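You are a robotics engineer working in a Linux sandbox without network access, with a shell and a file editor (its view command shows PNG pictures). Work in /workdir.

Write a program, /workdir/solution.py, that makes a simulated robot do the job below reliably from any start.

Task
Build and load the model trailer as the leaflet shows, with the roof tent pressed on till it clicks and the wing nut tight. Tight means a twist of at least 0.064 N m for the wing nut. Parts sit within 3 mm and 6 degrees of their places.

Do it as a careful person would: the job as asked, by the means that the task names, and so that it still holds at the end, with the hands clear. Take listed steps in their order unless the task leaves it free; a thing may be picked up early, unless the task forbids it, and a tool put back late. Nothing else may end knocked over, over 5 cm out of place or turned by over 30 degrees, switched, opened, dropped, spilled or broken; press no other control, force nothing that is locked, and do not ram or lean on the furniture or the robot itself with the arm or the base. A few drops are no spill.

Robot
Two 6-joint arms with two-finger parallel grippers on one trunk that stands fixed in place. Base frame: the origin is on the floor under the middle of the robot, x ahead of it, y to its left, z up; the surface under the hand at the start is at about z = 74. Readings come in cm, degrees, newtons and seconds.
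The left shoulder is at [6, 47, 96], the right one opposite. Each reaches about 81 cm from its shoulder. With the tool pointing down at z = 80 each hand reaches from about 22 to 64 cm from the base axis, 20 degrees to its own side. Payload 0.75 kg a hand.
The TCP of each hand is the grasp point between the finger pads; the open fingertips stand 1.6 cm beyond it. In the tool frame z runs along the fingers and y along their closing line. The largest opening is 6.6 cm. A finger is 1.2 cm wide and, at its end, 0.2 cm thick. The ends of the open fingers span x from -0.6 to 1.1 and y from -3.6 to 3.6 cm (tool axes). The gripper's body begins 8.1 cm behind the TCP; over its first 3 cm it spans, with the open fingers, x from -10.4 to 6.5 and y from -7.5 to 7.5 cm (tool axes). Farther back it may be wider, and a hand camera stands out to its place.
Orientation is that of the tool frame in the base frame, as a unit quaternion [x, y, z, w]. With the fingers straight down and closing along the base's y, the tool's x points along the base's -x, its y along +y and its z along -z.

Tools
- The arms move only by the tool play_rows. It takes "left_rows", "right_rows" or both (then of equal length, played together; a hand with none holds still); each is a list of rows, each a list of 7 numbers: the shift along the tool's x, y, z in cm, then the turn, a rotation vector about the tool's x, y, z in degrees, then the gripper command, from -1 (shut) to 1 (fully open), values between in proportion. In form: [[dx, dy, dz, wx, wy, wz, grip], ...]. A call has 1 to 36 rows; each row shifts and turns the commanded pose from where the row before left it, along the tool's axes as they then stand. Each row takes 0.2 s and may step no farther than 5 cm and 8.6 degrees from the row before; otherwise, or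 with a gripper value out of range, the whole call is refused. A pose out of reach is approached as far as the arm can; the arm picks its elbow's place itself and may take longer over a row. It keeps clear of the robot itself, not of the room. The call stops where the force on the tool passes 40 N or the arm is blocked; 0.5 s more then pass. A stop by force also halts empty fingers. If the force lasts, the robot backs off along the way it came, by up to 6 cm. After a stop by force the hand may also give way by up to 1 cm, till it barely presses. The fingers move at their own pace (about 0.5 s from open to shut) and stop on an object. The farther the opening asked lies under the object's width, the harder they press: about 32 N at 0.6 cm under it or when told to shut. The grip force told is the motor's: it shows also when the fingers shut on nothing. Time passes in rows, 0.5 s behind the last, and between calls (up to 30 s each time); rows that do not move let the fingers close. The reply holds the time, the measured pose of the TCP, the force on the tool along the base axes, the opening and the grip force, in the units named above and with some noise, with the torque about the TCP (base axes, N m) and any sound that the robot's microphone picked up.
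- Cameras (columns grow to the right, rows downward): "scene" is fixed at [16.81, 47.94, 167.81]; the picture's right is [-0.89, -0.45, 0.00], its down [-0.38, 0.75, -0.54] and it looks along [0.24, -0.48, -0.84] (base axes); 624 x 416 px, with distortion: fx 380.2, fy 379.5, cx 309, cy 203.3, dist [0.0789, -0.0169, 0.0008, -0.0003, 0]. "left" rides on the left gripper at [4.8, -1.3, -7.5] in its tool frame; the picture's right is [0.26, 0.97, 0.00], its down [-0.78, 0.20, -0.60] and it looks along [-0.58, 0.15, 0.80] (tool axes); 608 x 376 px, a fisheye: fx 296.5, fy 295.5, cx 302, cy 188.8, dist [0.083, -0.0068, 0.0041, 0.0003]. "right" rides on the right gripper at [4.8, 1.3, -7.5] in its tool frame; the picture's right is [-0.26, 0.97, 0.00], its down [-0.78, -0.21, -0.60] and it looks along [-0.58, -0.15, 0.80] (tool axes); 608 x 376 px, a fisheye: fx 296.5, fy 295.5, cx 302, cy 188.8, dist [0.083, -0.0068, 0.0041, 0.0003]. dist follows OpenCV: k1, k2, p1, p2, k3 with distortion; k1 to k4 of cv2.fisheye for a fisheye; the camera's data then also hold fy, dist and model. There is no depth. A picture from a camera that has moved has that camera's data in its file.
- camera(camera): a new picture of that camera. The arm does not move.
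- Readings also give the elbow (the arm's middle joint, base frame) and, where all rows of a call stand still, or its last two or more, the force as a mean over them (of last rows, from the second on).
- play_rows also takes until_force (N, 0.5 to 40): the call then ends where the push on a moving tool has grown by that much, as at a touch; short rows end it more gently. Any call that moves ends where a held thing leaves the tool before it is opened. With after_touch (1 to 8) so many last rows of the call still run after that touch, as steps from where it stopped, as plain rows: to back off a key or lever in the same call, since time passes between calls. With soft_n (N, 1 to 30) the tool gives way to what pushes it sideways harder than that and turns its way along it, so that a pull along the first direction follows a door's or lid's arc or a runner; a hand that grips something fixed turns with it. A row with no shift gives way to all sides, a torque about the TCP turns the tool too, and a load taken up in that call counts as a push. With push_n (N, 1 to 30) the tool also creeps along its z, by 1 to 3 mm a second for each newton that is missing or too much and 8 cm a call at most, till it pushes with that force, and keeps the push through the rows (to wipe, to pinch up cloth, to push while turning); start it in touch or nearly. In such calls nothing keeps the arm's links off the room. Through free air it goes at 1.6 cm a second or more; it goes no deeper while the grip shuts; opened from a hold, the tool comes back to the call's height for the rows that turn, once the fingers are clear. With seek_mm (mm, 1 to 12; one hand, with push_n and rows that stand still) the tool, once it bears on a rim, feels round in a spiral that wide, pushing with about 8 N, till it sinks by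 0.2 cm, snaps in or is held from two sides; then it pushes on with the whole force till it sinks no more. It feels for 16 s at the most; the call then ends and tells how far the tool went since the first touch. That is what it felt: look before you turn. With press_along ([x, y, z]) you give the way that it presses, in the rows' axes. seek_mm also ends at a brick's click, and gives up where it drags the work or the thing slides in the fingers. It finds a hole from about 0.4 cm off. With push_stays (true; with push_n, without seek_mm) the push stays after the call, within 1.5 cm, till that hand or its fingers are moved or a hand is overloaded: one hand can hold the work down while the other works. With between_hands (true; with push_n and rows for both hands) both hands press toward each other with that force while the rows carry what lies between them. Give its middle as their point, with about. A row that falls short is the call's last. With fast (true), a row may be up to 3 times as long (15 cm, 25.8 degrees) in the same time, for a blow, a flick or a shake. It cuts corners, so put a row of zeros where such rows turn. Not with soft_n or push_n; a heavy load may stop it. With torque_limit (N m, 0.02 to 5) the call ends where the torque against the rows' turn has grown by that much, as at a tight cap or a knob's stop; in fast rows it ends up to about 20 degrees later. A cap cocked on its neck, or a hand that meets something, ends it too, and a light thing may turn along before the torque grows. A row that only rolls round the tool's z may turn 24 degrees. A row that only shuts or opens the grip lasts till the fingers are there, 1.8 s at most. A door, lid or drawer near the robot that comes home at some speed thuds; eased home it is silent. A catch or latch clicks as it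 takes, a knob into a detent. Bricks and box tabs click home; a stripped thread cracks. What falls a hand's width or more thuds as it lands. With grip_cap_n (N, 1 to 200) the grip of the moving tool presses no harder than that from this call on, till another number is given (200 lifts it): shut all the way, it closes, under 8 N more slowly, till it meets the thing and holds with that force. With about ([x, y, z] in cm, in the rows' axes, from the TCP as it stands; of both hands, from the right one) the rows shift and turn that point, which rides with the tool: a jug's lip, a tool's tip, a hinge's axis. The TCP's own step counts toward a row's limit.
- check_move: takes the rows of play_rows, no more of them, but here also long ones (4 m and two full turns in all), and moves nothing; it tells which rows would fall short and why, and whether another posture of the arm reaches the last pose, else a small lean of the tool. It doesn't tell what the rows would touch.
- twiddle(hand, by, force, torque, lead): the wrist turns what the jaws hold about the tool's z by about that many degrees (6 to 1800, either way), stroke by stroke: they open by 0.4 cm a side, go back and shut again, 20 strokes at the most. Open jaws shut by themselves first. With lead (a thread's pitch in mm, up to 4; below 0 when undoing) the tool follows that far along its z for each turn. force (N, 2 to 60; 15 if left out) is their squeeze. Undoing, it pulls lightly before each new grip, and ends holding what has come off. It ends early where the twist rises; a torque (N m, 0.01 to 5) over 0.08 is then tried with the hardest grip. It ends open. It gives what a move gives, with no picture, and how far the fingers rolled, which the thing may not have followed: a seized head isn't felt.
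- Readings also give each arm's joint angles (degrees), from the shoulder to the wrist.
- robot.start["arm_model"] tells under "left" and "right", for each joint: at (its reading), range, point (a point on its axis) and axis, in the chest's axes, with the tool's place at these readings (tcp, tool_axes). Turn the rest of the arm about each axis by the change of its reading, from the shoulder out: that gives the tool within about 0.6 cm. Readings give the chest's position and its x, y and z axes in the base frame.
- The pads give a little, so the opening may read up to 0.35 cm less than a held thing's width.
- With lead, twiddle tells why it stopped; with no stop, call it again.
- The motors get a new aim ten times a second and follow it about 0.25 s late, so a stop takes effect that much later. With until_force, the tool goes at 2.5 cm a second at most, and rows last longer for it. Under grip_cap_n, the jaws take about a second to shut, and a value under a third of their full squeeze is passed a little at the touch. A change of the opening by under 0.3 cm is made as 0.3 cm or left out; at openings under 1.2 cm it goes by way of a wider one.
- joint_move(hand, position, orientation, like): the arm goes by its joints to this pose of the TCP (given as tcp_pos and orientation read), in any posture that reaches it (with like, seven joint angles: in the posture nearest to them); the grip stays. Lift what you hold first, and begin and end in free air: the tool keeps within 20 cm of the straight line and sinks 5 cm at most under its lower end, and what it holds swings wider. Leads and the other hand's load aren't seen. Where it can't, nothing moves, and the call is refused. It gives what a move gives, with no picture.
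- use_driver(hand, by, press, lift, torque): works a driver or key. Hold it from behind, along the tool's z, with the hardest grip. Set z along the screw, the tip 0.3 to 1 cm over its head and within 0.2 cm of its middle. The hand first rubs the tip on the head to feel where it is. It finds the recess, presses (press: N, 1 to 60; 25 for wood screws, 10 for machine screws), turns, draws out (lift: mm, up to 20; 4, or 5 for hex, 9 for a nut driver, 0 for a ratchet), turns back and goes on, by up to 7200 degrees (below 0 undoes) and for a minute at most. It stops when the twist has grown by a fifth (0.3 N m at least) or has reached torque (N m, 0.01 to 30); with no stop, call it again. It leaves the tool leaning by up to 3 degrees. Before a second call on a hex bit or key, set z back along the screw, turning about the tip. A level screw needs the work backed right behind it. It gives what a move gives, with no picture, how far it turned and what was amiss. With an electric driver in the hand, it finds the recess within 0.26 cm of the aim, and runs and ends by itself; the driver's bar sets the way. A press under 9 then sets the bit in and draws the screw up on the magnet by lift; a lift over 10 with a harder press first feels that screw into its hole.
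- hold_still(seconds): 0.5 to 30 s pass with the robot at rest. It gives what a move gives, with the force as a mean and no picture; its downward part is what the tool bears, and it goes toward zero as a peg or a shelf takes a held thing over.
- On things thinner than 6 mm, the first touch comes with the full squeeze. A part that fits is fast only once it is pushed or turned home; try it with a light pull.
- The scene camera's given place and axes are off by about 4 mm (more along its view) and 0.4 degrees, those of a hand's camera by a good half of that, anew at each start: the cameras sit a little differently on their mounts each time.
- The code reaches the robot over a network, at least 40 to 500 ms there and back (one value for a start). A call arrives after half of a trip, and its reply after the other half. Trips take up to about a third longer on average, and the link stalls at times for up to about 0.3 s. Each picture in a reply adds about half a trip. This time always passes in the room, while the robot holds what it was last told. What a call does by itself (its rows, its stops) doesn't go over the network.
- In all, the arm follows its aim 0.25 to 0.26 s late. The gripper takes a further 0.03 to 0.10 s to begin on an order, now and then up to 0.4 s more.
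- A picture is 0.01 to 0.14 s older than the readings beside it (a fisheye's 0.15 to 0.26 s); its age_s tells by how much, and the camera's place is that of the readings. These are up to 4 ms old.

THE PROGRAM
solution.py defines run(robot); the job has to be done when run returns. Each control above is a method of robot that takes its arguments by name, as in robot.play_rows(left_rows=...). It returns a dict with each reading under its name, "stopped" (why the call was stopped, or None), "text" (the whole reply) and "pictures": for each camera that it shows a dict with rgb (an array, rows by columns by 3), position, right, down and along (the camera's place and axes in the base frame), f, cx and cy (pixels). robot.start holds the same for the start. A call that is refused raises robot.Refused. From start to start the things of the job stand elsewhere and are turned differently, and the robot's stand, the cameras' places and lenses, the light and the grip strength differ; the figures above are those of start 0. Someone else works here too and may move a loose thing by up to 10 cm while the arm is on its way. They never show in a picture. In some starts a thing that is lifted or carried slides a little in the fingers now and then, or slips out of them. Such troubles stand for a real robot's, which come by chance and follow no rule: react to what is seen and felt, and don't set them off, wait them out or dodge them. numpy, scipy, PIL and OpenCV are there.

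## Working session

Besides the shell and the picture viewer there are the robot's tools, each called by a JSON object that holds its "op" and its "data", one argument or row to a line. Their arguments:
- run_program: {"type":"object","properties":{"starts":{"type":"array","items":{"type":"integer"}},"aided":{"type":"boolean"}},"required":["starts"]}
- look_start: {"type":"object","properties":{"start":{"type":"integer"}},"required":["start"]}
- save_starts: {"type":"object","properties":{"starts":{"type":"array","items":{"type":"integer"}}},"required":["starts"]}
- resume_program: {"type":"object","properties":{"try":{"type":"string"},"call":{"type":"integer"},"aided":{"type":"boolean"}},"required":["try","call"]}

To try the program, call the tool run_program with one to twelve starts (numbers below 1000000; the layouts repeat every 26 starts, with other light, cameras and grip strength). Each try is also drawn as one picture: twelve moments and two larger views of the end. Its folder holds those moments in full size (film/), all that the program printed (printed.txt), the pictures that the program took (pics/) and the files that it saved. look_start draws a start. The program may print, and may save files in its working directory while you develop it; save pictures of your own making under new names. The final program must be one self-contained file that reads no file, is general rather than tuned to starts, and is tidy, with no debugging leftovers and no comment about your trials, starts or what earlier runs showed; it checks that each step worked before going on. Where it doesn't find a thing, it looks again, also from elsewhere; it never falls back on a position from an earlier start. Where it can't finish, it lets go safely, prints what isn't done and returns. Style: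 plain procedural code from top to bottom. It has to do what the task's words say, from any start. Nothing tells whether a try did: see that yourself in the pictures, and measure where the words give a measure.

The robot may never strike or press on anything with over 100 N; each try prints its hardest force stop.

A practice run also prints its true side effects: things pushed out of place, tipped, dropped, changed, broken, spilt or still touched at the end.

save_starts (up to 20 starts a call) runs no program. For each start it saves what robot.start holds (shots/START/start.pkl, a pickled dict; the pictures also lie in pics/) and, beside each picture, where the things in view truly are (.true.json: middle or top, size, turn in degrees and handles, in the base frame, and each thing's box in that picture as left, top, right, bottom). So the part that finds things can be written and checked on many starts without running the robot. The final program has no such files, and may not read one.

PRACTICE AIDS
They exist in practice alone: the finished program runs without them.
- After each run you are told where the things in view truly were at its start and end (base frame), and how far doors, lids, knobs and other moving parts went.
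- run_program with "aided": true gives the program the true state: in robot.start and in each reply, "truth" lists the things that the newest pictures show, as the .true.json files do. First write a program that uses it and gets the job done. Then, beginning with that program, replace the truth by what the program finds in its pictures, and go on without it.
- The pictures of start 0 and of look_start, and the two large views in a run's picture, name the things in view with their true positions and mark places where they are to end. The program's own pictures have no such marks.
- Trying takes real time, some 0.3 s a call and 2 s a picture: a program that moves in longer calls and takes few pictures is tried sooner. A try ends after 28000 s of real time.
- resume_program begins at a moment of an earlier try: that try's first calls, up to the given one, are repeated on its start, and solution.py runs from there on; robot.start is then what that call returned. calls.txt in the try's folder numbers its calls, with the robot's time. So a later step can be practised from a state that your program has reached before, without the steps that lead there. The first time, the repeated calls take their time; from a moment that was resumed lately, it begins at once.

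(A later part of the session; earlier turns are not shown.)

```bash
cd /workdir; cat src/80_steps.py src/90_job.py
```

```text
# ---------------------------------------------------------------------------------------------
# The steps of the job.
# ---------------------------------------------------------------------------------------------
STANDS = [(x, y, yaw) for x in (0, -3, -4.3, -5.2, -5.8, -6.4) for y in (0, -1, -2, -2.8, -3.6, -5)
          for yaw in (10, 5, 0, -10, -20, -26)]
WINGS, WINGS_FREE, WINGS_GRIP = 3.02, 4.2, frame((0, 0, 2.36)) @ turn(2, 90) @ turn(1, 180)
AMPLE_TWIST = 0.13


def reach_costs(job, stands, steps):
    """How hard the places of some steps are to reach with the trailer at each stand."""
    total, space = np.zeros(len(stands)), height_map(job)
    for kind, _, place in steps:
        part, pose = named(job, kind)[0], job["trailer"]["pose"] @ raised(flat(*place), LET_GO.get(kind, 0))
        costs = seat_costs(stands @ flat(*place), part)
        for k in np.flatnonzero(np.isfinite(costs).any((0, 1))):
            costs[..., k] += cramping(job, space, part, pose, k, PLAY_TO_LEAVE)
        total += np.minimum(12, costs[:, 1].min(1) if part["name"] in HOLDERS else costs.min((1, 2)))
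    return total


def best_stand(job, home, steps, later):
    """The free pose near home in which the trailer is easiest to work on, or None if it may stay where it is."""
    here, points = level_trailer(job), job["trailer"]["skin"]
    move_trailer(job, here)
    stands = np.array([here] + [frame((x, y, 0)) @ home @ turn(2, yaw) for x, y, yaw in STANDS])
    costs = reach_costs(job, stands, steps) + 0.3 * reach_costs(job, stands, later)
    costs[1:] += [0.8 + 0.02 * abs(yaw) + 0.5 * (np.hypot(x, y) > 4.8) for x, y, yaw in STANDS]
    space = height_map(job, [thing["name"] for thing in on_trailer(job)])
    shadow = points * (1, 1, 0) + (0, 0, 2.5 - DECK_HEIGHT)
    for k in np.argsort(costs):
        way = [blend(here, stands[k], share) for share in (1, 0.7, 0.4)]
        free = all(headroom(space[1], carry(raised(pose, 0.5), points)) > 0 and headroom(space[3], carry(pose, shadow)) > 0
                   for pose in way)
        if k == 0 or (free and trailer_grasp(job, stands[k])):
            trace("stand", k and STANDS[k - 1], costs[k], costs[0])
            return stands[k] if k else None


def trailer_grasp(job, stand):
    """A hand, its grasp in the trailer's frame and the width there: at a bracket, or later on the near side
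    panel, at the point that has farthest to go."""
    panels = [thing for thing in named(job, "side") if thing["seat"] is not None and thing["seat"][0, 3] < 0]
    handle = panels[0] if panels else job["trailer"]
    grasps, space = handle["grasps"], height_map(job, [handle["name"]])
    poses = [handle["pose"], stand @ handle["seat"]]
    ways = np.linalg.norm(np.subtract(*(carry(pose, grasps["poses"][:, :3, 3]) for pose in poses)), axis=1)
    costs = hold_costs(poses, handle).sum(0)[1] - grasps["costs"] / 2 - ways
    for k in np.argsort(costs)[:np.isfinite(costs).sum()]:
        if clearance(job, space, handle["pose"] @ grasps["poses"][k], finger_points(job, grasps["widths"][k] + 0.9)) > 1:
            return "right", handle["seat"] @ grasps["poses"][k], grasps["widths"][k]
    return None


def draw_trailer(job, stand):
    """Slides the trailer over the board to a stand."""
    trailer = job["trailer"]
    for attempt in range(4):
        distance, angle = gap(level_trailer(job), stand)
        grip = trailer_grasp(job, stand)
        trace("DRAW", distance, angle, to_twist(inverse(stand) @ trailer["pose"]), grip and grip[1][:3, 3], grip and 180 - tilt_of(grip[1]))
        if grip is None or (distance < 0.6 + 0.2 * attempt and angle < 3 + attempt):
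            return
        hand, grasp, width = grip
        job["arms"][hand]["opening"] = WIDE_OPEN
        travel(job, hand, reachable(hand, backed_clear(job, height_map(job), trailer["pose"] @ grasp, 9)))
        if not sight_trailer(job, look(job, hand), "trailer", 0.4):
            search_trailer(job, hand)
            continue
        set_opening(job, hand, width + 0.9)
        glide(job, hand, backed(trailer["pose"] @ grasp, 3.2), 1.5)
        if not (sight_trailer(job, look(job, hand), "trailer", 0.1) and close_on(job, hand, trailer["pose"] @ grasp, width)):
            continue
        hold = inverse(tool_pose(job, hand)) @ level_trailer(job)
        goal = stand @ inverse(hold)
        glide(job, hand, goal, 0.7, free=False)
        short = (goal @ inverse(tool_pose(job, hand)) @ stand)
        trace("  short", to_twist(inverse(stand) @ tool_pose(job, hand) @ hold), job["reply"][hand + "_wrist_force"])
        if gap(short, stand)[0] < 1.5:
            glide(job, hand, flat(*short[:2, 3], stand[2, 3], yaw_of(short)) @ inverse(hold), 0.7, free=False)
        trace("  drawn", to_twist(inverse(stand) @ tool_pose(job, hand) @ hold), job["arms"][hand]["width"], job["reply"][hand + "_wrist_force"])
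        move_trailer(job, tool_pose(job, hand) @ hold)
        glide(job, hand, tool_pose(job, hand), free=False)
        set_opening(job, hand, width + 0.8)
        withdraw(job, hand, 10)
        if not sight_trailer(job, look(job, hand), "trailer", 0.8):
            search_trailer(job, hand)


def roll(job, hand, angle, step, **options):
    """Rolls the tool about its own axis. False if that was stopped."""
    aim, count = job["arms"][hand]["aim"], int(abs(angle) / step) + 1
    return play(job, hand, [aim @ turn(2, angle * (k + 1) / count) for k in range(count)], **options)


def tighten(job, hand, friction):
    """Turns the nut on by small steps. True once its twist is ample, or it pries the fingers round."""
    arm, twists = job["arms"][hand], []
    for _ in range(14):
        play(job, hand, [arm["aim"] @ turn(2, 1.5)] * 3)
        twists.append(job["reply"][hand + "_torque"][2] - friction)
        trace("  twist", twists[-1], arm["width"], arm["read"][5])
        if len(twists) > 1 and (np.mean(twists[-2:]) > AMPLE_TWIST or arm["width"] < arm["held"] - 0.06):
            return True
    return False


def on_stud(job, nut, place):
    local = inverse(job["trailer"]["pose"] @ place) @ nut["pose"]
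    return np.hypot(*local[:2, 3]) < 0.45 and -0.4 < local[2, 3] < 1.1 and tilt_of(local) < 15


def centred(job, nut, place, share):
    """The nut's pose, set upright and moved this share of the way to the stud's axis."""
    local = inverse(job["trailer"]["pose"] @ place) @ nut["pose"]
    return job["trailer"]["pose"] @ place @ flat(*local[:2, 3] * (1 - share), np.clip(local[2, 3], 0.05, 0.6), yaw_of(local))


def wings_grasp(pose, tool):
    return min((pose @ turn(2, flip) @ WINGS_GRIP for flip in (0, 180)), key=lambda grasp: gap(grasp, tool)[1])


def screw_down(job, hand, nut, place):
    """With the open fingers round the nut, runs it down by half turns and tightens it. False if it doesn't come tight."""
    arm, frictions, tight = job["arms"][hand], [job["reply"][hand + "_torque"][2]], False
    for _ in range(18):
        roll(job, hand, -180 * np.floor((arm["read"][5] + 150) / 180), 8)
        nut["pose"], view = centred(job, nut, place, 1), look(job, hand)
        sight_trailer(job, view, "rack", 0.1)
        seen = sight(job, view, nut, 0.15, 3)
        trace("  stroke", seen, (inverse(job["trailer"]["pose"] @ place) @ nut["pose"])[:3, 3], arm["read"][5], frictions[-1], job["reply"]["time"])
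        if seen and not on_stud(job, nut, place):
            break
        nut["pose"] = centred(job, nut, place, 0.5 if seen else 1)
        settle(job, hand, wings_grasp(nut["pose"], view["tool"]), 0.1, 2)
        set_opening(job, hand, 0)
        trace("   regrip", arm["width"], to_twist(inverse(wings_grasp(nut["pose"], view["tool"])) @ tool_pose(job, hand)))
        gripped = abs(arm["width"] - WINGS) < 0.35
        arm.update(hold=inverse(tool_pose(job, hand)) @ nut["pose"], held=arm["width"])
        if gripped and not roll(job, hand, 150 - arm["read"][5], 6, torque_limit=0.06):
            tight = tighten(job, hand, np.clip(np.median(frictions), 0, 0.1))
        nut["pose"] = held_pose(job, hand)
        frictions.append(job["reply"][hand + "_torque"][2])
        set_opening(job, hand, WINGS_FREE)
        if tight or not gripped:
            break
    nut["pose"] = centred(job, nut, place, 1)
    withdraw(job, hand)
    return tight


def sits(job, hand, part, seat, carrier):
    """Looks whether a part that the hand has just left sits at its seat."""
    trailer = job["trailer"]
    left_at = inverse(trailer["pose"]) @ part["pose"]
    for view in chain([look(job, hand)], views_round(job, hand, carry(trailer["pose"], seat[:3, 3]), 17)):
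        if not sight_trailer(job, view, carrier, 0.2):
            continue
        fits = []
        for guess in (left_at, seat):
            part["pose"] = trailer["pose"] @ guess
            fits.append((sight(job, view, part, 0.15, 2), part["pose"]))
        match, part["pose"] = max(fits, key=lambda fit: fit[0])
        aside, high = misses(part, part["pose"], trailer["pose"] @ seat)
        miss = max(aside * min(1, 0.35 / SLACK.get(part["kind"], 0.35)), high)
        trace("  seated?", match, miss, to_twist(inverse(trailer["pose"] @ seat) @ part["pose"]))
        if match and not 0.28 < miss < 0.45:
            return miss <= 0.28
    return False


def fasten(job, hand, place):
    """Starts the held nut on the stud and screws it down. Gives its seat, or None if it isn't tight there."""
    arm, trailer, nut = job["arms"][hand], job["trailer"], job["arms"][hand]["load"]
    roll(job, hand, 150 - arm["read"][5], 8)
    nut["pose"], arm["load"] = held_pose(job, hand), None
    set_opening(job, hand, WINGS_FREE)
    for attempt in range(4):
        if attempt:
            grasp = min((centred(job, nut, place, 1) @ turn(2, flip) @ WINGS_GRIP for flip in (0, 180)),
                        key=lambda grasp: abs(arm_joints(hand, grasp)[5]))
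            travel(job, hand, backed(grasp, 4))
            set_opening(job, hand, WINGS_FREE)
            glide(job, hand, backed(grasp, 0.5), 0.7)
        tight = screw_down(job, hand, nut, place)
        seat = place @ turn(2, yaw_of(inverse(trailer["pose"] @ place) @ nut["pose"]))
        if sits(job, hand, nut, seat, "rack") and tight:
            return seat
        if not on_stud(job, nut, place):
            break
    return None


def put_on(job, move, part, place, carrier):
    """Puts the held part into its seat and leaves it there. Gives that seat, or None if it doesn't sit there."""
    hand, trailer = move["hand"], job["trailer"]
    seat = raised(inverse(level_trailer(job)) @ move["goal"], -LET_GO.get(part["kind"], 0))
    if part["kind"] == "nut":
        seat = min(likenesses(part, place), key=lambda seat: abs(arm_joints(hand, trailer["pose"] @ seat @ move["grasp"])[5] + 135))
    entered = insert(job, hand, seat, carrier)
    if not entered and part["kind"] in PEGGED and holding(job, hand):
        entered = insert(job, hand, seat, carrier)
    if not holding(job, hand):
        withdraw(job, hand)
        if gap(part["pose"], trailer["pose"] @ seat)[0] > 4 or part["kind"] in ("tent", "nut"):
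            search(job, part)
            return None
    elif not entered:
        trace("INSERT FAILED")
        part["failed"].append((hand, move["grasp"]))
        if not put_back(job, hand):
            search(job, part)
        return None
    elif part["kind"] == "nut":
        return fasten(job, hand, place)
    else:
        let_go(job, hand, PLAY_TO_LEAVE)
    return seat if sits(job, hand, part, seat, carrier) else None


def fit_part(job, kind, carrier, place):
    """Brings a part of this kind to its place. False if that can't be done."""
    trailer, place = job["trailer"], flat(*place)
    loose = [part for part in named(job, kind) if part["seat"] is None]
    part = min(loose, key=lambda part: np.inf if part["pose"] is None else gap(part["pose"], trailer["pose"] @ place)[0])
    for _ in range(10):
        if (part["pose"] is None and not search(job, part)) or (kind == "nut" and on_stud(job, part, place)):
            return False
        move_trailer(job, level_trailer(job))
        move = plan_move(job, part, likenesses(part, trailer["pose"] @ raised(place, LET_GO.get(kind, 0))))
        if move is None and not drag_free(job, part):
            trace("NO PLAN", part["name"])
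            return False
        trace("MOVE", part["name"], *((move["hand"], move["then"] == "seat", move["width"], "lean", 180 - tilt_of(part["pose"] @ move["grasp"]), 180 - tilt_of(move["goal"] @ move["grasp"]), move["grasp"][:3, 3], move["goal"][:3, 3], job["reply"]["time"]) if move else ("none", False)))
        if move is None or not take(job, part, move):
            continue
        while move["then"] not in ("seat", "rest") and hand_over(job, move):
            move = move["then"]
        hand = move["hand"]
        if move["then"] == "seat":
            part["seat"] = put_on(job, move, part, place, carrier)
        elif not (holding(job, hand) and (set_down(job, hand, move["goal"]) if move["then"] == "rest" else put_back(job, hand))):
            search(job, part)
        if part["seat"] is not None:
            return True
    return False
# ---------------------------------------------------------------------------------------------
# The job.
# ---------------------------------------------------------------------------------------------
MODELS = {"board": board_model, "trailer": trailer_model, "mudguard": mudguard_model, "tank": tank_model,
          "cooler": cooler_model, "chest": chest_model, "can": can_model, "bottle": bottle_model,
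          "side": side_model, "end": end_model, "hoop": hoop_model, "rack": rack_model, "wheel": wheel_model,
          "tent": tent_model, "nut": nut_model}
STEPS = (  # the leaflet: each part, what carries it, and its place on the trailer (x, y, z, yaw)
    ("mudguard", "trailer", (8, -1, -1.8, 90)), ("mudguard", "trailer", (-8, -1, -1.8, 90)),
    ("tank", "trailer", (0, 5.6, 0, 0)), ("cooler", "trailer", (0, 0, 0, 0)), ("chest", "trailer", (0, -5.6, 0, 0)),
    ("can", "trailer", (2.7, 12.7, -0.6, 90)), ("can", "trailer", (-2.7, 12.7, -0.6, 90)),
    ("bottle", "trailer", (0, 15, -0.6, 0)),
    ("side", "trailer", (5.6, 0, 0, 90)), ("side", "trailer", (-5.6, 0, 0, 90)),
    ("end", "trailer", (0, 9.4, 0, 0)), ("end", "trailer", (0, -9.4, 0, 0)),
    ("hoop", "trailer", (0, 9.4, 0, 0)), ("hoop", "trailer", (0, -9.4, 0, 0)),
    ("rack", "hoop", (0, 0, 7.33, 0)),
    ("wheel", "rack", (0, -5.22, 7.75, 0)), ("tent", "rack", (0, 3.7, 7.8, 90)),
    ("nut", "rack", (0, -5.22, 10.0, 0)))
STAGES = {0: 1, 1: 10, 10: 14, 14: 18}  # the steps before which the trailer may be drawn, and the next such step


def new_job(robot):
    job = {"robot": robot, "reply": robot.start, "gripper": gripper_model(), "things": [], "snaps": 0,
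           "lenses": robot.start["pictures"],
           "arms": {hand: new_arm(robot.start, hand) for hand in HANDS}}
    for kind, model in MODELS.items():
        shape = make_shape(*model(), 0.6 if kind == "board" else 0.3)
        points = None if kind == "board" else skin(shape["solids"], 0.5)
        grasps = grasps_of(kind, points) if kind in GRIPS else None
        for number in range(2 if kind in ("mudguard", "can", "side", "end", "hoop") else 1):
            job["things"].append({"name": f"{kind} {number + 1}", "kind": kind, "shape": shape, "skin": points,
                                  "grasps": grasps, "pose": None, "failed": [], "seat": None})
    job["board"], job["trailer"] = job["things"][:2]
    job["trailer"]["seat"] = np.eye(4)
    for hand in HANDS:
        job["arms"][hand]["mount"] = measure_mount(job, hand, robot.start["pictures"][hand])
    return job


def build(job):
    """Takes the steps in their order, till one of them can't be done."""
    for number, step in enumerate(STEPS):
        if number < len(on_trailer(job)) - 1:
            continue
        checkpoint(job, number)
        if number in STAGES:
            stand = best_stand(job, job["home"], STEPS[number:STAGES[number]], STEPS[STAGES[number]:])
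            if stand is not None:
                draw_trailer(job, stand)
        if not fit_part(job, *step):
            return
    checkpoint(job, len(STEPS))


def finish(job):
    """Puts back what is still held, takes both hands away and tells what is left undone."""
    for hand, arm in job["arms"].items():
        if holding(job, hand):
            put_back(job, hand)
        arm["opening"] = WIDE_OPEN
        park(job, hand)
    left = [kind for kind, *_ in STEPS[len(on_trailer(job)) - 1:]]
    print("Not done: " + ", ".join(left) if left else "The trailer is built: the tent clicked and the wing nut is tight.")


def run(robot):
    job = new_job(robot)
    try:
        views = survey(job) or survey(job)
        if views:
            find_parts(job, views)
            views.clear()
            job["home"] = job["trailer"]["pose"]
            build(job)
    except robot.Refused as refusal:
        print("A move was refused:", refusal)
    finish(job)
```

```bash
cd /workdir; cat src/75_insert.py; cat dev/ins2.py
```

```text
# ---------------------------------------------------------------------------------------------
# Fitting a held part into its seat, with the idle hand's camera as a witness from the side.
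# ---------------------------------------------------------------------------------------------
PEGGED = ("side", "end", "hoop", "rack")
GATES = {  # the heights over its seat at which a part can catch on the way in; pockets take a part at 0.5
    "mudguard": [1.06], "bottle": [0.65], "side": [1.1], "end": [1.1], "hoop": [2.72, 1.1], "rack": [1.0],
    "wheel": [3.03, 1.9], "tent": [0.35], "nut": [0.78]}
SLACK = {"side": 0.6, "end": 0.6, "hoop": 0.6, "rack": 0.5, "wheel": 0.9, "tent": 0.25, "nut": 0.25}  # else 0.35
ENTERED = {  # the heights over its seat under which a part is past its last gate; 0.33 in a pocket
    "mudguard": 0.83, "bottle": 0.42, "side": 0.65, "end": 0.65, "hoop": 0.65, "rack": 0.55, "wheel": 1.45, "nut": 0.78}
NUDGES = [radius * turn(2, angle)[:2, 0] for radius, angles in
          ((0, (0, 0, 0, 0, 0)), (0.13, (0, 180, 90, 270)), (0, (0, 0)), (0.22, (30, 210, 90, 270, 150, 330)),
           (0.34, (0, 180, 90, 270, 45, 225, 135, 315))) for angle in angles]
NEW_POSTS = (1, 4, 10)  # the attempts at which the witness takes a new post


def feet_of(part):
    points = part["skin"]
    return points[points[:, 2] < points[:, 2].min() + 0.3] * ((0, 0, 1) if part["kind"] == "nut" else 1)


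def misses(part, pose, place):
    """How far a part's lowest points lie from their places: the most sideways, and the most upward."""
    miss = carry(inverse(place) @ pose, feet_of(part)) - feet_of(part)
    return np.linalg.norm(miss[:, :2], axis=1).max(), miss[:, 2].max()


def load_doubt(job, hand):
    """The doubt about a held part's pose over the trailer, as long as only its own hand has seen it."""
    part, pads = job["arms"][hand]["load"], tool_pose(job, hand) @ frame(FINGERTIP)
    return part["doubt"] + spinless(part, seen_from(part["pose"], pads, spread(0.08, 0.06, 0.12, 1.8, 1.0, 0.5)))


def foot_doubt(job, hand, joints):
    """How far off sideways the held part's feet might still be after a picture by the witness at these joint angles."""
    part, witness = job["arms"][hand]["load"], other_hand(hand)
    read = joints - job["arms"][witness]["offsets"]
    view = aim_view(job, {"lens": job["lenses"][witness], "by": witness, "read": read, "width": WIDE_OPEN})
    index = visible_edges(view, part["shape"], part["pose"], holder_blockers(job, hand) + blockers(job, part))
    _, normals, weights, motion = project_edges(view, part["shape"], part["pose"], index)
    rows = np.einsum("ni,nij->nj", normals, motion)
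    doubt = np.linalg.inv(rows.T * weights @ rows / 4 + np.linalg.inv(load_doubt(job, hand) + 1e-8 * np.eye(6)))
    return max(np.sqrt(np.trace(seen_from(frame(foot), np.eye(4), doubt)[:2, :2])) for foot in feet_of(part)[::3])


def post_witness(job, hand, seat):
    """Takes the idle hand to where it best sees the held part over its seat, but not where it has been before."""
    witness, part = other_hand(hand), job["arms"][hand]["load"]
    arm = job["arms"][witness]
    if not arm["parked"]:
        park(job, witness)
    tools = (tool_pose(job, hand), carrying_pose(job, hand, job["trailer"]["pose"] @ seat))
    holder = KDTree(np.vstack([limb_points(job, hand, arm_joints(hand, tool)) for tool in tools]))
    space, fingers = height_map(job), finger_points(job, WIDE_OPEN)[::3]
    rolls = np.array([turn(2, roll) @ turn(1, dip) @ frame(-arm["mount"][:3, 3]) for roll in range(0, 360, 20) for dip in (20, 32)])
    posts = []
    for bearing, slope, distance in product(range(0, 360, 15), (15, 27, 39, 51), (18, 22, 27)):
        eye = backed(flat(*part["pose"][:3, 3], bearing) @ turn(1, 90 + slope), distance)
        costs = strain(witness, eye @ rolls)
        for k in np.argsort(costs)[:min(10, np.isfinite(costs).sum())]:
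            pose = eye @ rolls[k]
            joints = arm_joints(witness, pose)
            if clearance(job, space, raised(pose, -1), fingers) == 3 and holder.query(limb_points(job, witness, joints))[0].min() > 4.5:
                known = sum(np.exp(-(np.linalg.norm(eye[:3, 2] - line) / 0.5) ** 2) for line in arm["posts"])
                posts.append((foot_doubt(job, hand, joints) / 0.015 + costs[k] + 2 * known, pose, eye[:3, 2]))
                break
    for cost, pose, line in sorted(posts, key=lambda post: post[0])[:25]:
        path = travel_path(job, witness, pose)
        if all(holder.query(limb_points(job, witness, joints))[0].min() > 3.5 for joints in path):
            trace("  POST", len(posts), cost, strain(witness, pose), line, np.linalg.norm(pose[:3, 3] - part["pose"][:3, 3]))
            arm.update(parked=False, opening=WIDE_OPEN, posts=arm["posts"] + [line])
            follow(job, witness, path)
            return


def sight_across(job, hand, carrier):
    """Lets the witness look at how the held part stands to the trailer, and corrects the hold by that."""
    arm, trailer = job["arms"][hand], job["trailer"]
    part, base, doubt = arm["load"], trailer["pose"], load_doubt(job, hand)
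    relative, view = inverse(base) @ part["pose"], take_view(job, other_hand(hand))
    if sight_trailer(job, view, carrier, 0.2):
        guess, others = trailer["pose"] @ relative, blockers(job, part)
        fit, wider = (fit_pose(view, part["shape"], guess, doubt * k, others) for k in (1, 9))
        fit = wider if wider["match"] > fit["match"] + 0.08 else fit
        for guess in lengthwise(part, guess) if fit["match"] < 0.68 and part["kind"] in ("side", "end") else ():
            slid = fit_pose(view, part["shape"], guess, 9 * doubt, others)
            fit = slid if slid["match"] > max(0.75, fit["match"] + 0.1) else fit
        trace("   across", fit is wider, fit["match"], fit["count"], to_twist(inverse(trailer["pose"] @ relative) @ fit["pose"]))
        shown(view, part["shape"], fit, "across " + part["name"])
        if fit["match"] > FOUND and fit["count"] > 10:
            relative = inverse(trailer["pose"]) @ fit["pose"]
    move_trailer(job, base)
    part["pose"], arm["hold"] = base @ relative, inverse(tool_pose(job, hand)) @ base @ relative


def sight_both(job, hand, carrier):
    """Looks again at the held part and the trailer under it. False if the part isn't seen."""
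    view = look(job, hand)
    if not (holding(job, hand) and sight_load(job, view)):
        return False
    sight_trailer(job, view, carrier, 0.1)
    if not job["arms"][other_hand(hand)]["parked"]:
        sight_across(job, hand, carrier)
    return True


def height_over(job, hand, place):
    return (inverse(place) @ held_pose(job, hand))[2, 3]


def hover(job, hand, aim, height):
    """Brings the held part to rest so high over its aim, coming down afresh till it hangs true."""
    for attempt in range(5):
        if attempt:
            glide(job, hand, carrying_pose(job, hand, aim, height + 0.5), 0.7)
        settle(job, hand, carrying_pose(job, hand, aim, height), 0.07, 2)
        aside, high = misses(job["arms"][hand]["load"], held_pose(job, hand), raised(aim, height))
        if aside < 0.08 + 0.01 * attempt and abs(high) < 0.25:
            break
    trace("  ready", attempt, aside, to_twist(inverse(aim) @ held_pose(job, hand)))


def lower(job, hand, aim, top, bottom):
    """Lowers the held part from one height over its aim to another by short steps. False as soon as it is blocked."""
    hover(job, hand, aim, top)
    for height in np.linspace(top, bottom, int((top - bottom) / 0.55) + 2)[1:]:
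        glide(job, hand, carrying_pose(job, hand, aim, height), 0.3, free=False)
        trace("  lowered", height, to_twist(inverse(aim) @ held_pose(job, hand)), job["reply"][hand + "_wrist_force"])
        if not holding(job, hand) or height_over(job, hand, aim) > height + 0.45 or bearing_on(job, hand, 15):
            return False
    return True


def press_home(job, hand):
    """Presses the held part straight down. True if it has clicked."""
    arm, down = job["arms"][hand], [float(value) for value in -tool_pose(job, hand)[2, :3]]
    play(job, hand, [arm["aim"]] * 10, push_n=25, press_along=down)
    trace("  pressed", job["snaps"], job["reply"][hand + "_wrist_force"])
    arm["aim"] = arm_pose(hand, arm["read"])
    return job["snaps"] > 0


def lower_in(job, hand, seat, carrier, heights, nudge):
    """Lowers the held part into its seat, with a look at each of the heights and at the end.
    True if it has gone in, False if it hasn't, None if it is out of sight."""
    part, trailer = job["arms"][hand]["load"], job["trailer"]
    settle(job, hand, carrying_pose(job, hand, trailer["pose"] @ seat, heights[0]), 0.1, 2)
    for top, bottom in zip(heights, heights[1:] + [LET_GO.get(part["kind"], 0) - 0.15]):
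        if not sight_both(job, hand, carrier):
            return None
        trace("  over", top, to_twist(inverse(trailer["pose"] @ seat) @ part["pose"]))
        if top < heights[0] and height_over(job, hand, trailer["pose"] @ seat) > top + 0.45:
            return False
        if not lower(job, hand, trailer["pose"] @ seat @ frame((*nudge, 0)), top - 0.15, bottom) and top > heights[-1]:
            return False
    if not sight_both(job, hand, carrier):
        return None
    aside, high = misses(part, part["pose"], trailer["pose"] @ seat)
    trace("  in?", aside, high, to_twist(inverse(trailer["pose"] @ seat) @ part["pose"]))
    entered = aside < SLACK.get(part["kind"], 0.35) and high < ENTERED.get(part["kind"], 0.33)
    return press_home(job, hand) if part["kind"] == "tent" and (entered or job["snaps"]) else entered


def bring_over(job, hand, seat, carrier, height):
    """Carries the held part over its seat and sights both. False if one of them is lost."""
    for _ in range(2):
        if not carry_to(job, hand, job["trailer"]["pose"] @ seat, height):
            break
        view = look(job, hand)
        sight_load(job, view)
        if sight_trailer(job, view, carrier, 0.4):
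            return True
        if not search_trailer(job, hand):
            break
    return False


def insert(job, hand, seat, carrier):
    """Takes the held part to its seat on the trailer and lowers it in. False if it didn't go in."""
    part, trailer, witness = job["arms"][hand]["load"], job["trailer"], other_hand(hand)
    clear = 0.15 - headroom(height_map(job, [part["name"]])[1], carry(trailer["pose"] @ seat, part["skin"]))
    heights = [gate + 0.45 for gate in GATES.get(part["kind"], [0.5])]
    heights = [clear] + heights if clear > heights[0] + 0.6 else [max(clear, heights[0])] + heights[1:]
    if not bring_over(job, hand, seat, carrier, heights[0] + 1.5):
        return False
    job["arms"][witness]["posts"], job["snaps"], outcomes, first = [], 0, [], 0
    for attempt, nudge in enumerate(NUDGES if part["kind"] in PEGGED else NUDGES[:12]):
        if attempt + (part["kind"] in PEGGED) in NEW_POSTS:
            settle(job, hand, carrying_pose(job, hand, trailer["pose"] @ seat, heights[first]), 0.1, 2)
            post_witness(job, hand, seat)
        outcomes.append(lower_in(job, hand, seat, carrier, heights[first:], nudge))
        if outcomes[-1] or not holding(job, hand):
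            break
        trace("  MISSED", part["name"], outcomes[-1])
        first = max(0, sum(height > height_over(job, hand, trailer["pose"] @ seat) + 0.1 for height in heights) - 1)
        glide(job, hand, carrying_pose(job, hand, trailer["pose"] @ seat, heights[first] + 0.25), 0.5, free=False)
        if outcomes[-2:] == [None, None]:
            break
    if not job["arms"][witness]["parked"]:
        park(job, witness)
    return bool(outcomes[-1]) and holding(job, hand)


def put_back(job, hand):
    """Returns the held part to where it was taken from. False if it is lost on the way."""
    part, source = job["arms"][hand]["load"], job["arms"][hand]["source"]
    if not in_holder(job, {**part, "pose": source}):
        return set_down(job, hand, source)
    for nudge in NUDGES[3:] if carry_to(job, hand, source, 2.0) else ():
        settle(job, hand, carrying_pose(job, hand, source, 1.7), 0.1, 2)
        view = look(job, hand)
        sight_load(job, view)
        holder = sight_stock(job, view, part)
        if lower(job, hand, (source if holder is None else holder) @ frame((*nudge, 0)), 1.4, -0.15) or not holding(job, hand):
            break
    if not holding(job, hand):
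        return False
    let_go(job, hand, PLAY_TO_TAKE)
    return True
import glob,sys
rows={}
for f in sorted(glob.glob(f'/workdir/runs/{sys.argv[1]}*/trace.txt')):
    s=f.split('start')[1].split('/')[0];step=-1
    for l in open(f):
        if 'CHECKPOINT' in l: step=int(l.split()[2])
        r=rows.setdefault(step,{}).setdefault(s,'')
        for k,c in ((' MOVE ',None),('MISSED','x'),('POST','w'),('LOST','L!'),('INSERT FAILED','F!'),('NO GRASP','G!'),('UNSEEN CLOSE','U!'),('ELSEWHERE','E'),('SEARCH','S'),('NO PLAN','P!'),('REFOUND','T!'),('seated?','?'),('DRAW','d'),('NOTE play','n')):
            if k in l and 'snap' not in l: r+=c or (l.split()[4][0].upper() if 'True' in l else l.split()[4][0])
        rows[step][s]=r
S=sorted(rows[0]);print('   ',*(f'{s:9s}' for s in S))
for k,v in sorted(rows.items()):
    if 0<=k<18: print(f'{k:3d}',*(f'{v.get(s,"-"):9s}' for s in S))
```

```bash
cd /workdir; awk '/CHECKPOINT 17 /,0' runs/026_start143/trace.txt | cut -c1-220 | head -150
```

```text
[887] CHECKPOINT 17 time 1450.70 real 2415.60
[887]   plan 2.90 [2, 0] 0
[887] MOVE nut 1 left False 3.02 lean 0.29 0.00 [0.   0.1  2.11] [26.45  0.15 73.98] 1450.70
[890]    sight nut 1 0.80 52.11 [ 0.02  0.1  -0.07 -0.63 -0.47 -1.48]
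[893]    sight nut 1 0.74 56.43 [ 0.02 -0.01  0.02  0.12  0.04 -0.11]
[896]    in [-0.05  0.    0.03  0.    0.12  0.03]
[897]    shut 2.89 3.02 33.20
[900]    load nut 1 0.80 57.39 [ 0.07 -0.   -0.1  -0.28  0.49 -0.13]
[902]    down [-0.01  0.11  0.15  0.3   0.07  0.42]
[906]   plan 0.30 [0] 0
[906] MOVE nut 1 right True 3.02 lean 0.00 0.00 [0.   0.1  2.11] [ 45.74 -14.7   91.52] 1488.20
[909]    sight nut 1 0.76 55.67 [-0.06  0.13 -0.14 -1.03 -0.59  0.77]
[912]    sight nut 1 0.86 66.55 [ 0.    0.01  0.02 -0.23  0.28 -0.6 ]
[914]    in [ 0.11  0.12  0.32 -0.03  0.22 -0.23]
[915]    shut 2.89 3.02 32.70
[919]    load nut 1 0.70 53.81 [ 0.04  0.03 -0.26 -2.75  0.9   1.54]
[919]    trailer 0.61 652.90 [-0.   -0.07  0.13  0.2  -0.1  -0.18]
[919]     carrier 0.66 295.32 [-0.01  0.   -0.01  0.15  0.06  0.08]
[922]    load nut 1 0.68 52.95 [ 0.01  0.    0.01 -0.55  0.7  -0.52]
[922]    trailer 0.61 664.87 [ 0.03  0.1   0.04 -0.14 -0.14 -0.02]
[922]     carrier 0.68 325.42 [-0.03  0.01  0.    0.15  0.17  0.03]
[922]   over 1.23 [-0.73  0.88  0.31  0.79  1.25  0.8 ]
[926]   ready 1 0.01 [-0.   -0.    1.08  0.02 -0.09 -0.16]
[927]   lowered 0.69 [ 0.11 -0.17  0.84 -0.23 -0.28 -0.4 ] [1.0, 1.1, 2.5]
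[928]   lowered 0.30 [ 0.19 -0.18  0.5  -0.4  -0.53 -0.06] [-1.9, -1.0, 4.6]
[929]    load nut 1 0.74 57.56 [ 0.02  0.01 -0.01 -0.04  1.65  0.21]
[929]    trailer 0.58 682.29 [ 0.15  0.1  -0.02 -0.3   0.03  0.26]
[929]     carrier 0.71 349.95 [-0.    0.01 -0.    0.28 -0.03 -0.12]
[929]   in? 0.07 0.53 [ 0.06 -0.04  0.53 -2.04 -0.54 -0.51]
[934]    trailer 0.56 496.92 [-0.08  0.22 -0.   -0.56  0.44  1.55]
[934]     carrier 0.78 289.21 [-0.    0.01  0.01  0.12 -0.08  0.06]
[934]    sight nut 1 0.55 43.19 [ 0.03 -0.31  0.07  0.83  0.95  5.88]
[934]   stroke 0.55 [-0.03 -0.01  0.48] -29.10 0.01 1543.60
[937]    regrip 1.12 [ 0.08 -0.01 -0.05  0.11 -0.03  0.02]
[942]    trailer 0.62 845.39 [-0.05 -0.58 -0.08  0.32 -0.45 -1.49]
[942]     carrier 0.72 405.36 [ 0.01  0.02  0.03  0.05 -0.06 -0.03]
[942]    sight nut 1 0.34 22.90 [ 0.03 -0.07  0.   -0.15 -0.84 -0.34]
[942]    sight nut 1 0.38 22.70 [-0.03 -0.2   0.03 -0.11 -0.33 -0.46]
[942]   seated? 0 0.48 [0.   0.   0.48 0.   0.   0.  ]
[944]    trailer 0.62 634.81 [-0.06  0.28  0.16  0.33 -0.02 -0.17]
[944]     carrier 0.67 313.15 [-0.02  0.02  0.03  0.15  0.14 -0.15]
[944]    sight nut 1 0.38 23.43 [-0.01 -0.05 -0.02 -0.34 -0.94  0.33]
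[944]    sight nut 1 0.37 21.76 [ 0.06 -0.03  0.02 -0.47 -0.36  0.67]
[944]   seated? 0 0.48 [0.   0.   0.48 0.   0.   0.  ]
[946]    trailer 0.64 1047.81 [-0.08 -0.23 -0.1  -0.4   0.04  0.22]
[946]     carrier 0.66 472.60 [ 0.    0.02  0.01  0.2  -0.13  0.17]
[946]    sight nut 1 0.42 27.93 [-0.01 -0.07  0.02  0.11  0.01  0.23]
[946]    sight nut 1 0.40 24.42 [-0.09 -0.16  0.05  0.    0.    0.38]
[946]   seated? 0.42 0.50 [-0.01 -0.07  0.5   0.11  0.01  0.23]
[951]    trailer 0.65 590.87 [ 0.15 -0.09 -0.07 -0.58 -0.01 -0.26]
[951]     carrier 0.78 300.75 [ 0.01 -0.01 -0.   -0.09 -0.01 -0.14]
[951]    sight nut 1 0.51 41.25 [-0.08 -0.06  0.02 -0.22 -1.48 -1.84]
[951]   stroke 0.51 [-0.03  0.    0.53] -31.90 0.01 1571.90
[954]    regrip 1.12 [-0.19 -0.11 -0.09  0.11 -0.24  0.17]
[959]    trailer 0.62 833.56 [-0.09 -0.03  0.04  0.06  0.73  0.29]
[959]     carrier 0.69 389.99 [ 0.03  0.   -0.   -0.14 -0.13 -0.16]
[959]    sight nut 1 0.40 27.53 [ 0.01  0.   -0.01 -0.61 -0.27 -0.55]
[959]    sight nut 1 0.42 25.61 [-0.05 -0.13  0.04 -0.14 -0.05  0.09]
[959]   seated? 0.42 0.14 [-0.05 -0.13  0.04 -0.14 -0.05  0.09]
[964]    trailer 0.64 558.37 [0.06 0.06 0.   0.31 0.07 0.13]
[964]     carrier 0.79 299.52 [ 0.02  0.   -0.01 -0.07 -0.06 -0.11]
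[964]    sight nut 1 0.44 36.03 [-0.01 -0.16  0.18 -0.44 -1.72 -0.67]
[964]   stroke 0.44 [-0.02  0.12  0.25] -30.30 0.00 1587.40
[967]    regrip 1.12 [-0.15 -0.04 -0.03 -0.06 -0.13  0.16]
[972]    trailer 0.63 814.73 [-0.08 -0.05  0.   -0.19  0.12  0.13]
[972]     carrier 0.70 388.85 [ 0.02  0.01  0.01 -0.08 -0.15 -0.16]
[972]    sight nut 1 0.45 30.60 [-0.03 -0.09 -0.01 -0.8  -0.31 -0.25]
[972]    sight nut 1 0.44 26.78 [-0.05 -0.13  0.02 -0.03 -0.23 -0.57]
[972]   seated? 0.45 0.24 [-0.03 -0.09  0.24 -0.8  -0.31 -0.25]
[977]    trailer 0.66 571.49 [0.03 0.05 0.   0.28 0.18 0.13]
[977]     carrier 0.81 303.43 [ 0.03  0.01 -0.   -0.01 -0.08 -0.12]
[977]    sight nut 1 0.48 38.98 [ 0.   -0.06  0.14  0.23 -1.15 -1.74]
[977]   stroke 0.48 [-0.06  0.04  0.41] -29.70 0.01 1603.20
[980]    regrip 1.12 [-0.13  0.02  0.04 -0.06 -0.25  0.06]
[985]    trailer 0.63 767.07 [-0.13 -0.13 -0.05 -0.19  0.25  0.13]
[985]     carrier 0.71 368.88 [ 0.03  0.01  0.02 -0.12 -0.21 -0.2 ]
[985]    sight nut 1 0.44 29.91 [-0.01 -0.03 -0.02 -0.73 -0.19  0.14]
[985]    sight nut 1 0.46 27.79 [-0.05 -0.12  0.02  0.12 -0.13 -0.47]
[985]   seated? 0.46 0.13 [-0.05 -0.12  0.02  0.12 -0.13 -0.47]
```

```bash
cd /workdir; sed -n 925,945p runs/026_start143/calls.txt | cut -c1-260; cd dev; cat ov.py; python3 ov.py 026_start143 "[919,929,934,942,951,977]" 2 "(150,100,450,376)" 3
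```

```text
925 1524.1 s play_rows
926 1525.3 s play_rows
927 1526.5 s play_rows
928 1527.9 s play_rows
929 1528.0 s camera
930 1536.4 s play_rows
931 1537.2 s play_rows
932 1538.4 s play_rows
933 1543.6 s play_rows
934 1543.7 s camera
935 1545.9 s play_rows
936 1546.9 s play_rows
937 1548.1 s play_rows
938 1549.2 s play_rows
939 1551.0 s play_rows
940 1552.7 s play_rows
941 1553.8 s play_rows
942 1553.9 s camera
943 1560.0 s play_rows
944 1560.0 s camera
945 1564.6 s play_rows
from st import *
import sys,lib
def fits_of(run):
    d,L=load_log(run);out=[]
    with open(d+'/fits.pkl','rb') as f:
        while True:
            try: out.append(pickle.load(f))
            except EOFError: break
    return d,L,out
def view_of(job,d,L,fit):
    p=with_pictures(d,fit['call'],L[fit['call']][2])['pictures'][fit['by']]
    v=make_view(p,fit['camera']);v['tool']=fit['tool'];v['by']=fit['by'];v['width']=fit['width']
    v['hand']=[(job['gripper']['fingers'][s],fit['tool']@frame((0,s*fit['width']/2,0)),0.1) for s in SIDES]
    return v
if __name__=='__main__':
    run=sys.argv[1];d,L,F=fits_of(run);job=job_at(run,40);ims=[];sc=int(sys.argv[3]) if len(sys.argv)>3 else 3
    box=eval(sys.argv[4]) if len(sys.argv)>4 else (0,0,608,376)
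    for c in eval(sys.argv[2]):
        fs=[f for f in F if f['call']==c];v=view_of(job,d,L,fs[0]);items=[]
        for t in job['things']: t['pose'],t['seat']=fs[-1]['things'][t['name']]
        for f in fs:
            if f['label']=='trailer': items.append((loaded_trailer(job),f['pose']))
            else: items.append((thing(job,f['label'].split(' ',1)[1])['shape'],f['pose'],(0,255,255)))
        im=draw(v,items,sc,others=[(i[0],i[1],-0.02) for i in items])
        ims.append(label(im[box[1]*sc:box[3]*sc,box[0]*sc:box[2]*sc].copy(),c))
    tile(ims,int(sys.argv[5]) if len(sys.argv)>5 else 1)
```

View /workdir/v/a.png

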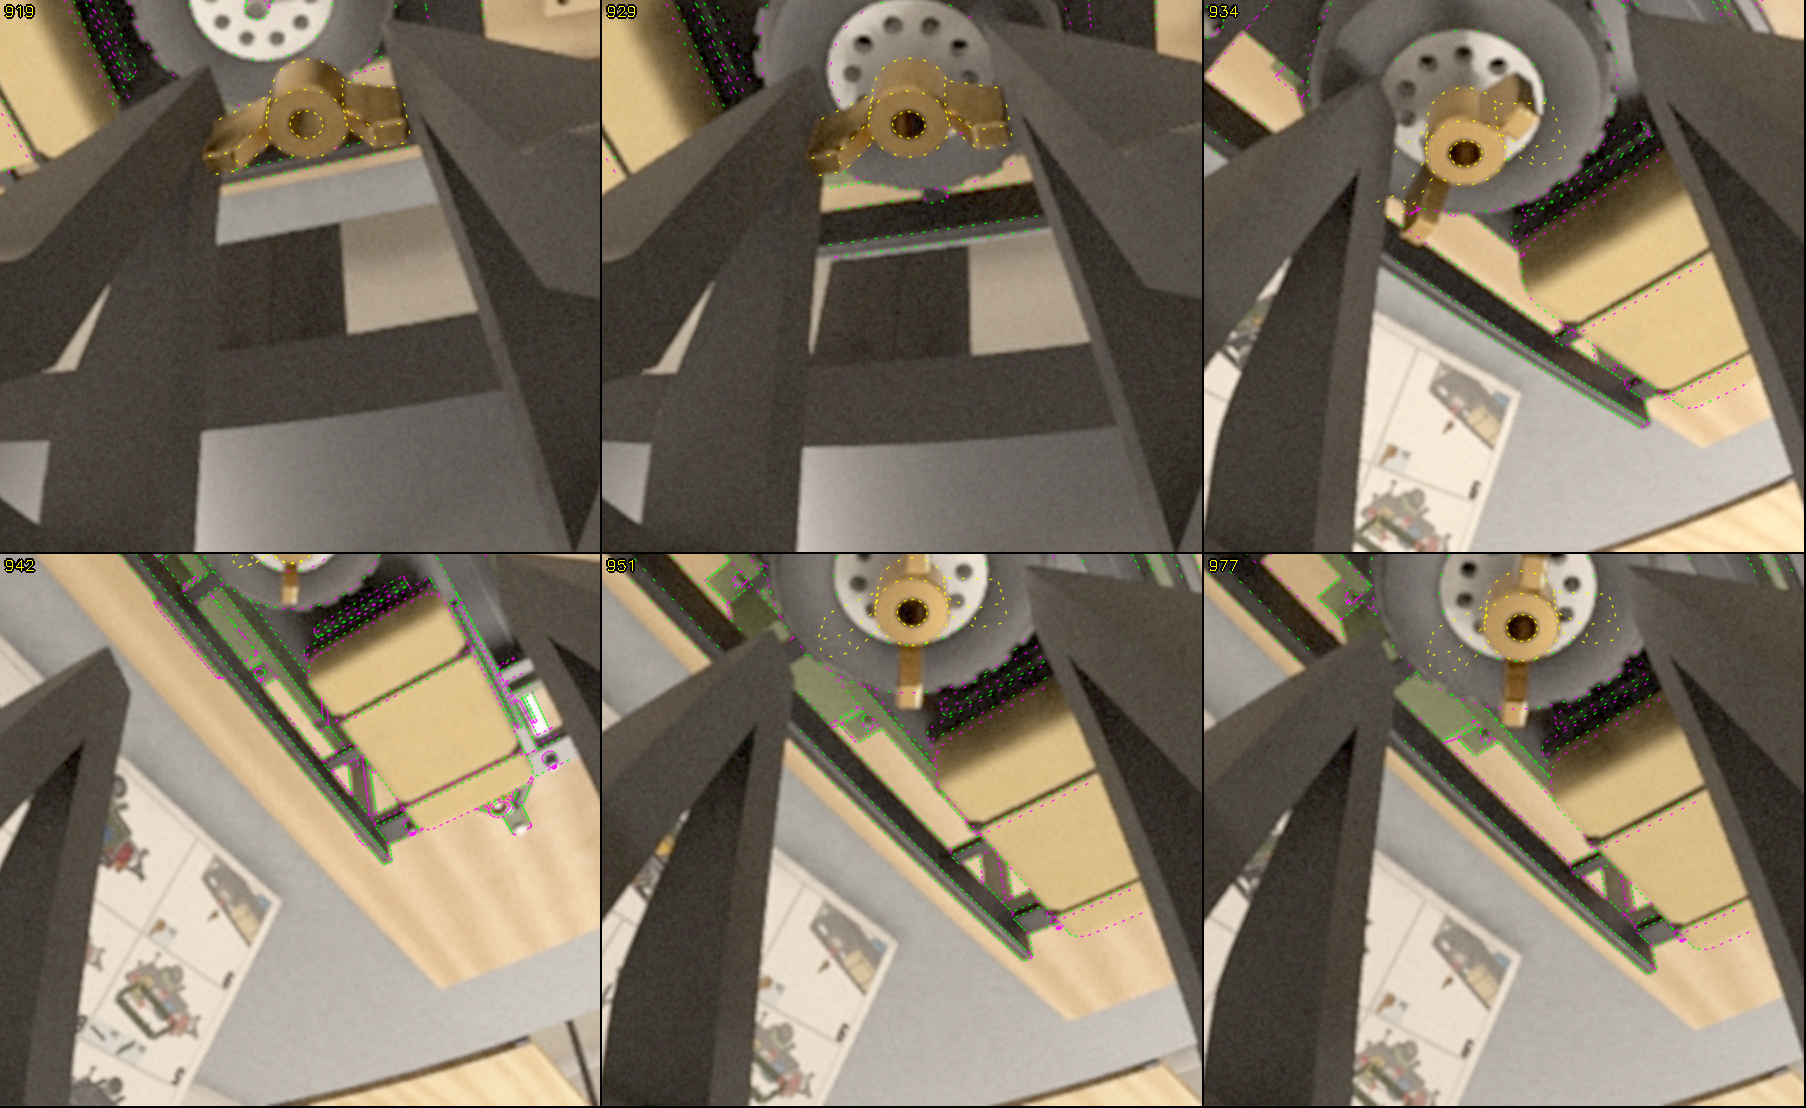

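```bash
cd /workdir; awk '/CHECKPOINT 14 /,/CHECKPOINT 15 /' runs/026_start145/trace.txt | cut -c1-200 | head -80
```

```text
[751] CHECKPOINT 14 time 1312.30 real 1901.62
[751] stand (-6.4, -2.8, -20) 2.79 13.25
[751] DRAW 0.64 27.76 [-0.24  0.59  0.    0.    0.   27.76] [-5.6  -6.89  2.91] 10.00
[753]    trailer 0.65 413.54 [ 0.09  0.04  0.   -0.33  0.07  0.1 ]
[753]     carrier 0.70 26.16 [ 0.03 -0.01 -0.   -0.   -0.01  0.04]
[756]    trailer 0.57 353.63 [-0.07 -0.02  0.03  0.5  -0.1   0.11]
[756]     carrier 0.75 35.61 [ 0.02 -0.03  0.    0.   -0.03  0.1 ]
[758]    in [ 0.05 -0.06  0.09  0.29 -0.1  -0.02]
[759]    shut 0.49 0.56 33.20
[760]   short [ 0.97 -0.2   0.1   0.04 -0.42  3.24] [-0.2, -5.0, 0.0]
[761]   drawn [ 1.23 -0.78  0.13 -0.27 -0.74 -1.65] 0.75 [11.2, 0.0, -2.8]
[767]    trailer 0.45 286.78 [-1.3   1.19 -0.06  0.39  0.86 11.14]
[767]     carrier 0.42 13.80 [ 0.03  0.   -0.   -0.    0.02 -0.  ]
[767] DRAW 0.45 9.49 [-0.04  0.45  0.04  0.06  0.14  9.49] [-5.6  -6.89  2.91] 10.00
[769]    trailer 0.64 432.70 [-0.32 -0.02  0.09  0.06 -0.09  1.5 ]
[769]     carrier 0.56 18.94 [-0.01 -0.02 -0.   -0.02  0.01  0.02]
[772]    trailer 0.59 351.68 [-0.03 -0.1  -0.07  0.1  -0.36  0.18]
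[772]     carrier 0.67 30.34 [ 0.01 -0.02 -0.    0.   -0.03  0.08]
[776]    in [-0.06  0.04  0.05  0.01  0.08 -0.08]
[777]    shut 0.49 0.56 33.10
[778]   short [ 0.62 -0.44 -0.09 -0.7   0.1   2.71] [-1.3, -7.2, 1.9]
[779]   drawn [ 0.45 -0.12 -0.   -0.46 -0.29 -1.28] 0.61 [-3.8, -9.3, 1.4]
[781] NOTE play_rows []
[785]    trailer 0.70 443.24 [-0.8   0.73  0.07  0.68 -0.17  7.45]
[785]     carrier 0.71 25.77 [ 0.01 -0.   -0.    0.   -0.02  0.01]
[785] DRAW 0.71 6.18 [-0.32  0.63  0.06  0.2  -0.45  6.18] [-5.6   2.19  2.91] 10.00
[787]    trailer 0.67 886.49 [-0.02 -0.18  0.02 -0.59  0.53 -0.32]
[787]     carrier 0.69 163.94 [-0.01 -0.03  0.02  0.1   0.02 -0.12]
[790]    trailer 0.62 547.97 [0.   0.07 0.02 0.12 0.16 0.27]
[790]     carrier 0.68 124.61 [-0.   -0.03 -0.    0.09 -0.05  0.01]
[792]    in [-0.11  0.01 -0.04  0.01 -0.21  0.08]
[793]    shut 0.49 0.56 33.10
[794]   short [-0.31  0.33  0.05 -0.02 -0.18  2.73] [-11.8, -9.8, 0.1]
[795]   drawn [-0.34  0.22  0.06 -0.22 -0.25  1.47] 0.52 [-4.7, -2.8, 2.9]
[801]    trailer 0.66 1017.13 [ 0.12  0.35 -0.01  0.03  0.26  3.48]
[801]     carrier 0.75 197.40 [-0.02 -0.08  0.03  0.03  0.02 -0.17]
[801] DRAW 0.55 4.78 [-0.25  0.49  0.07 -0.17  0.04  4.78] [-5.6   0.19  2.91] 10.00
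[801]   plan 0.75 [0] 0
[801] MOVE rack 1 right True 0.45 lean 5.26 5.00 [-5.07 -2.7   2.02] [ 54.55 -10.16  88.3 ] 1398.20
[803]    stock 0.84 523.90 [-0.03  0.07  0.06  0.24 -0.11 -0.1 ]
[803]    sight rack 1 0.79 284.49 [-0.   -0.02 -0.01  0.15 -0.06  0.18]
[806]    stock 0.90 378.94 [-0.01 -0.    0.03 -0.12  0.11 -0.23]
[806]    sight rack 1 0.90 201.60 [ 0.   -0.01 -0.01  0.08 -0.13  0.17]
[807]    NO GRASP [-0.13 -0.79  0.01  1.14 -0.29  0.2 ]
[810]   plan 0.81 [0] 0
[810] MOVE rack 1 right True 0.45 lean 5.62 5.00 [-5.07 -1.91  2.09] [ 54.55 -10.16  88.3 ] 1417.50
[812]    stock 0.75 837.39 [-0.08 -0.11 -0.19 -0.46  0.28 -0.26]
[812]    sight rack 1 0.71 553.70 [-0.03 -0.02  0.03 -0.04 -0.42 -0.16]
[815]    stock 0.69 586.33 [0.03 0.05 0.02 0.02 0.38 0.14]
[815]    sight rack 1 0.70 459.31 [-0.05 -0.03  0.04 -0.12 -0.42 -0.42]
[818]    in [-0.02  0.02  0.02 -0.16  0.07 -0.23]
[819]    shut 0.41 0.45 32.60
[822]    load rack 1 0.78 185.36 [ 0.04 -0.02 -0.02  0.08  0.02  0.09]
[822]    trailer 0.80 194.45 [ 0.03  0.05 -0.07  0.26  0.03  0.36]
[822]     carrier 0.00 0.00 [0. 0. 0. 0. 0. 0.]
[824]   POST 18 3.02 0.00638435123563866 [-0.25 -0.93 -0.26] 13.26
[828]    load rack 1 0.75 178.83 [ 0.01  0.01 -0.03 -0.19  0.03  0.06]
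[828]    trailer 0.73 172.68 [-0.04  0.1   0.05 -0.35 -0.44  0.43]
[828]     carrier 0.00 0.00 [0. 0. 0. 0. 0. 0.]
[829]    trailer 0.69 363.40 [-0.01  0.05  0.04  0.29  0.26 -0.48]
[829]     carrier 0.63 72.11 [-0.01  0.04 -0.01  0.02  0.04 -0.1 ]
[829]    across False 0.63 342.29 [-0.08  0.14  0.01 -0.26  0.04  0.9 ]
[829]   over 1.45 [0.12 0.15 1.93 0.59 0.41 0.38]
[837]   ready 2 0.04 [ 0.01  0.02  1.47  0.15 -0.05 -0.11]
[838]   lowered 0.82 [-0.08 -0.02  0.71  0.17  0.04  0.02] [3.8, 3.6, 1.4]
[839]   lowered 0.33 [ 0.02  0.11  0.75  0.48 -0.19 -0.  ] [-2.0, -0.9, 0.1]
[840]   lowered -0.15 [ 0.01  0.02  0.3   0.38 -0.24 -0.03] [-2.6, -2.3, 3.6]
[841]    load rack 1 0.78 184.74 [ 0.08 -0.03 -0.02 -0.1  -0.18  0.74]
[841]    trailer 0.75 172.97 [ 0.04 -0.06  0.04 -0.01  0.19 -0.15]
[841]     carrier 0.00 0.00 [0. 0. 0. 0. 0. 0.]
[842]    trailer 0.71 361.84 [ 0.    0.1   0.03  0.11  0.03 -0.39]
[842]     carrier 0.79 81.16 [ 0.01  0.03  0.03 -0.07  0.01 -0.04]
[842]    across False 0.60 282.83 [ 0.    0.02 -0.08 -0.07 -0.28  0.58]
[842]   in? 0.04 0.33 [ 0.   -0.04  0.19  0.5  -0.56 -0.02]
[848]    trailer 0.71 393.63 [ 0.02 -0.06  0.03  0.14  0.37 -0.44]
[848]     carrier 0.71 39.79 [-0.02  0.03  0.05  0.09  0.08 -0.03]
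[848]    sight rack 1 0.73 572.43 [-0.05  0.04 -0.1  -0.6  -0.1  -0.29]
[848]    sight rack 1 0.73 572.80 [-0.04  0.01  0.03 -0.05 -0.61 -0.36]
[848]   seated? 0.73 0.09 [-0.04  0.01  0.03 -0.05 -0.61 -0.36]
[848] CHECKPOINT 15 time 1486.10 real 2243.88
```

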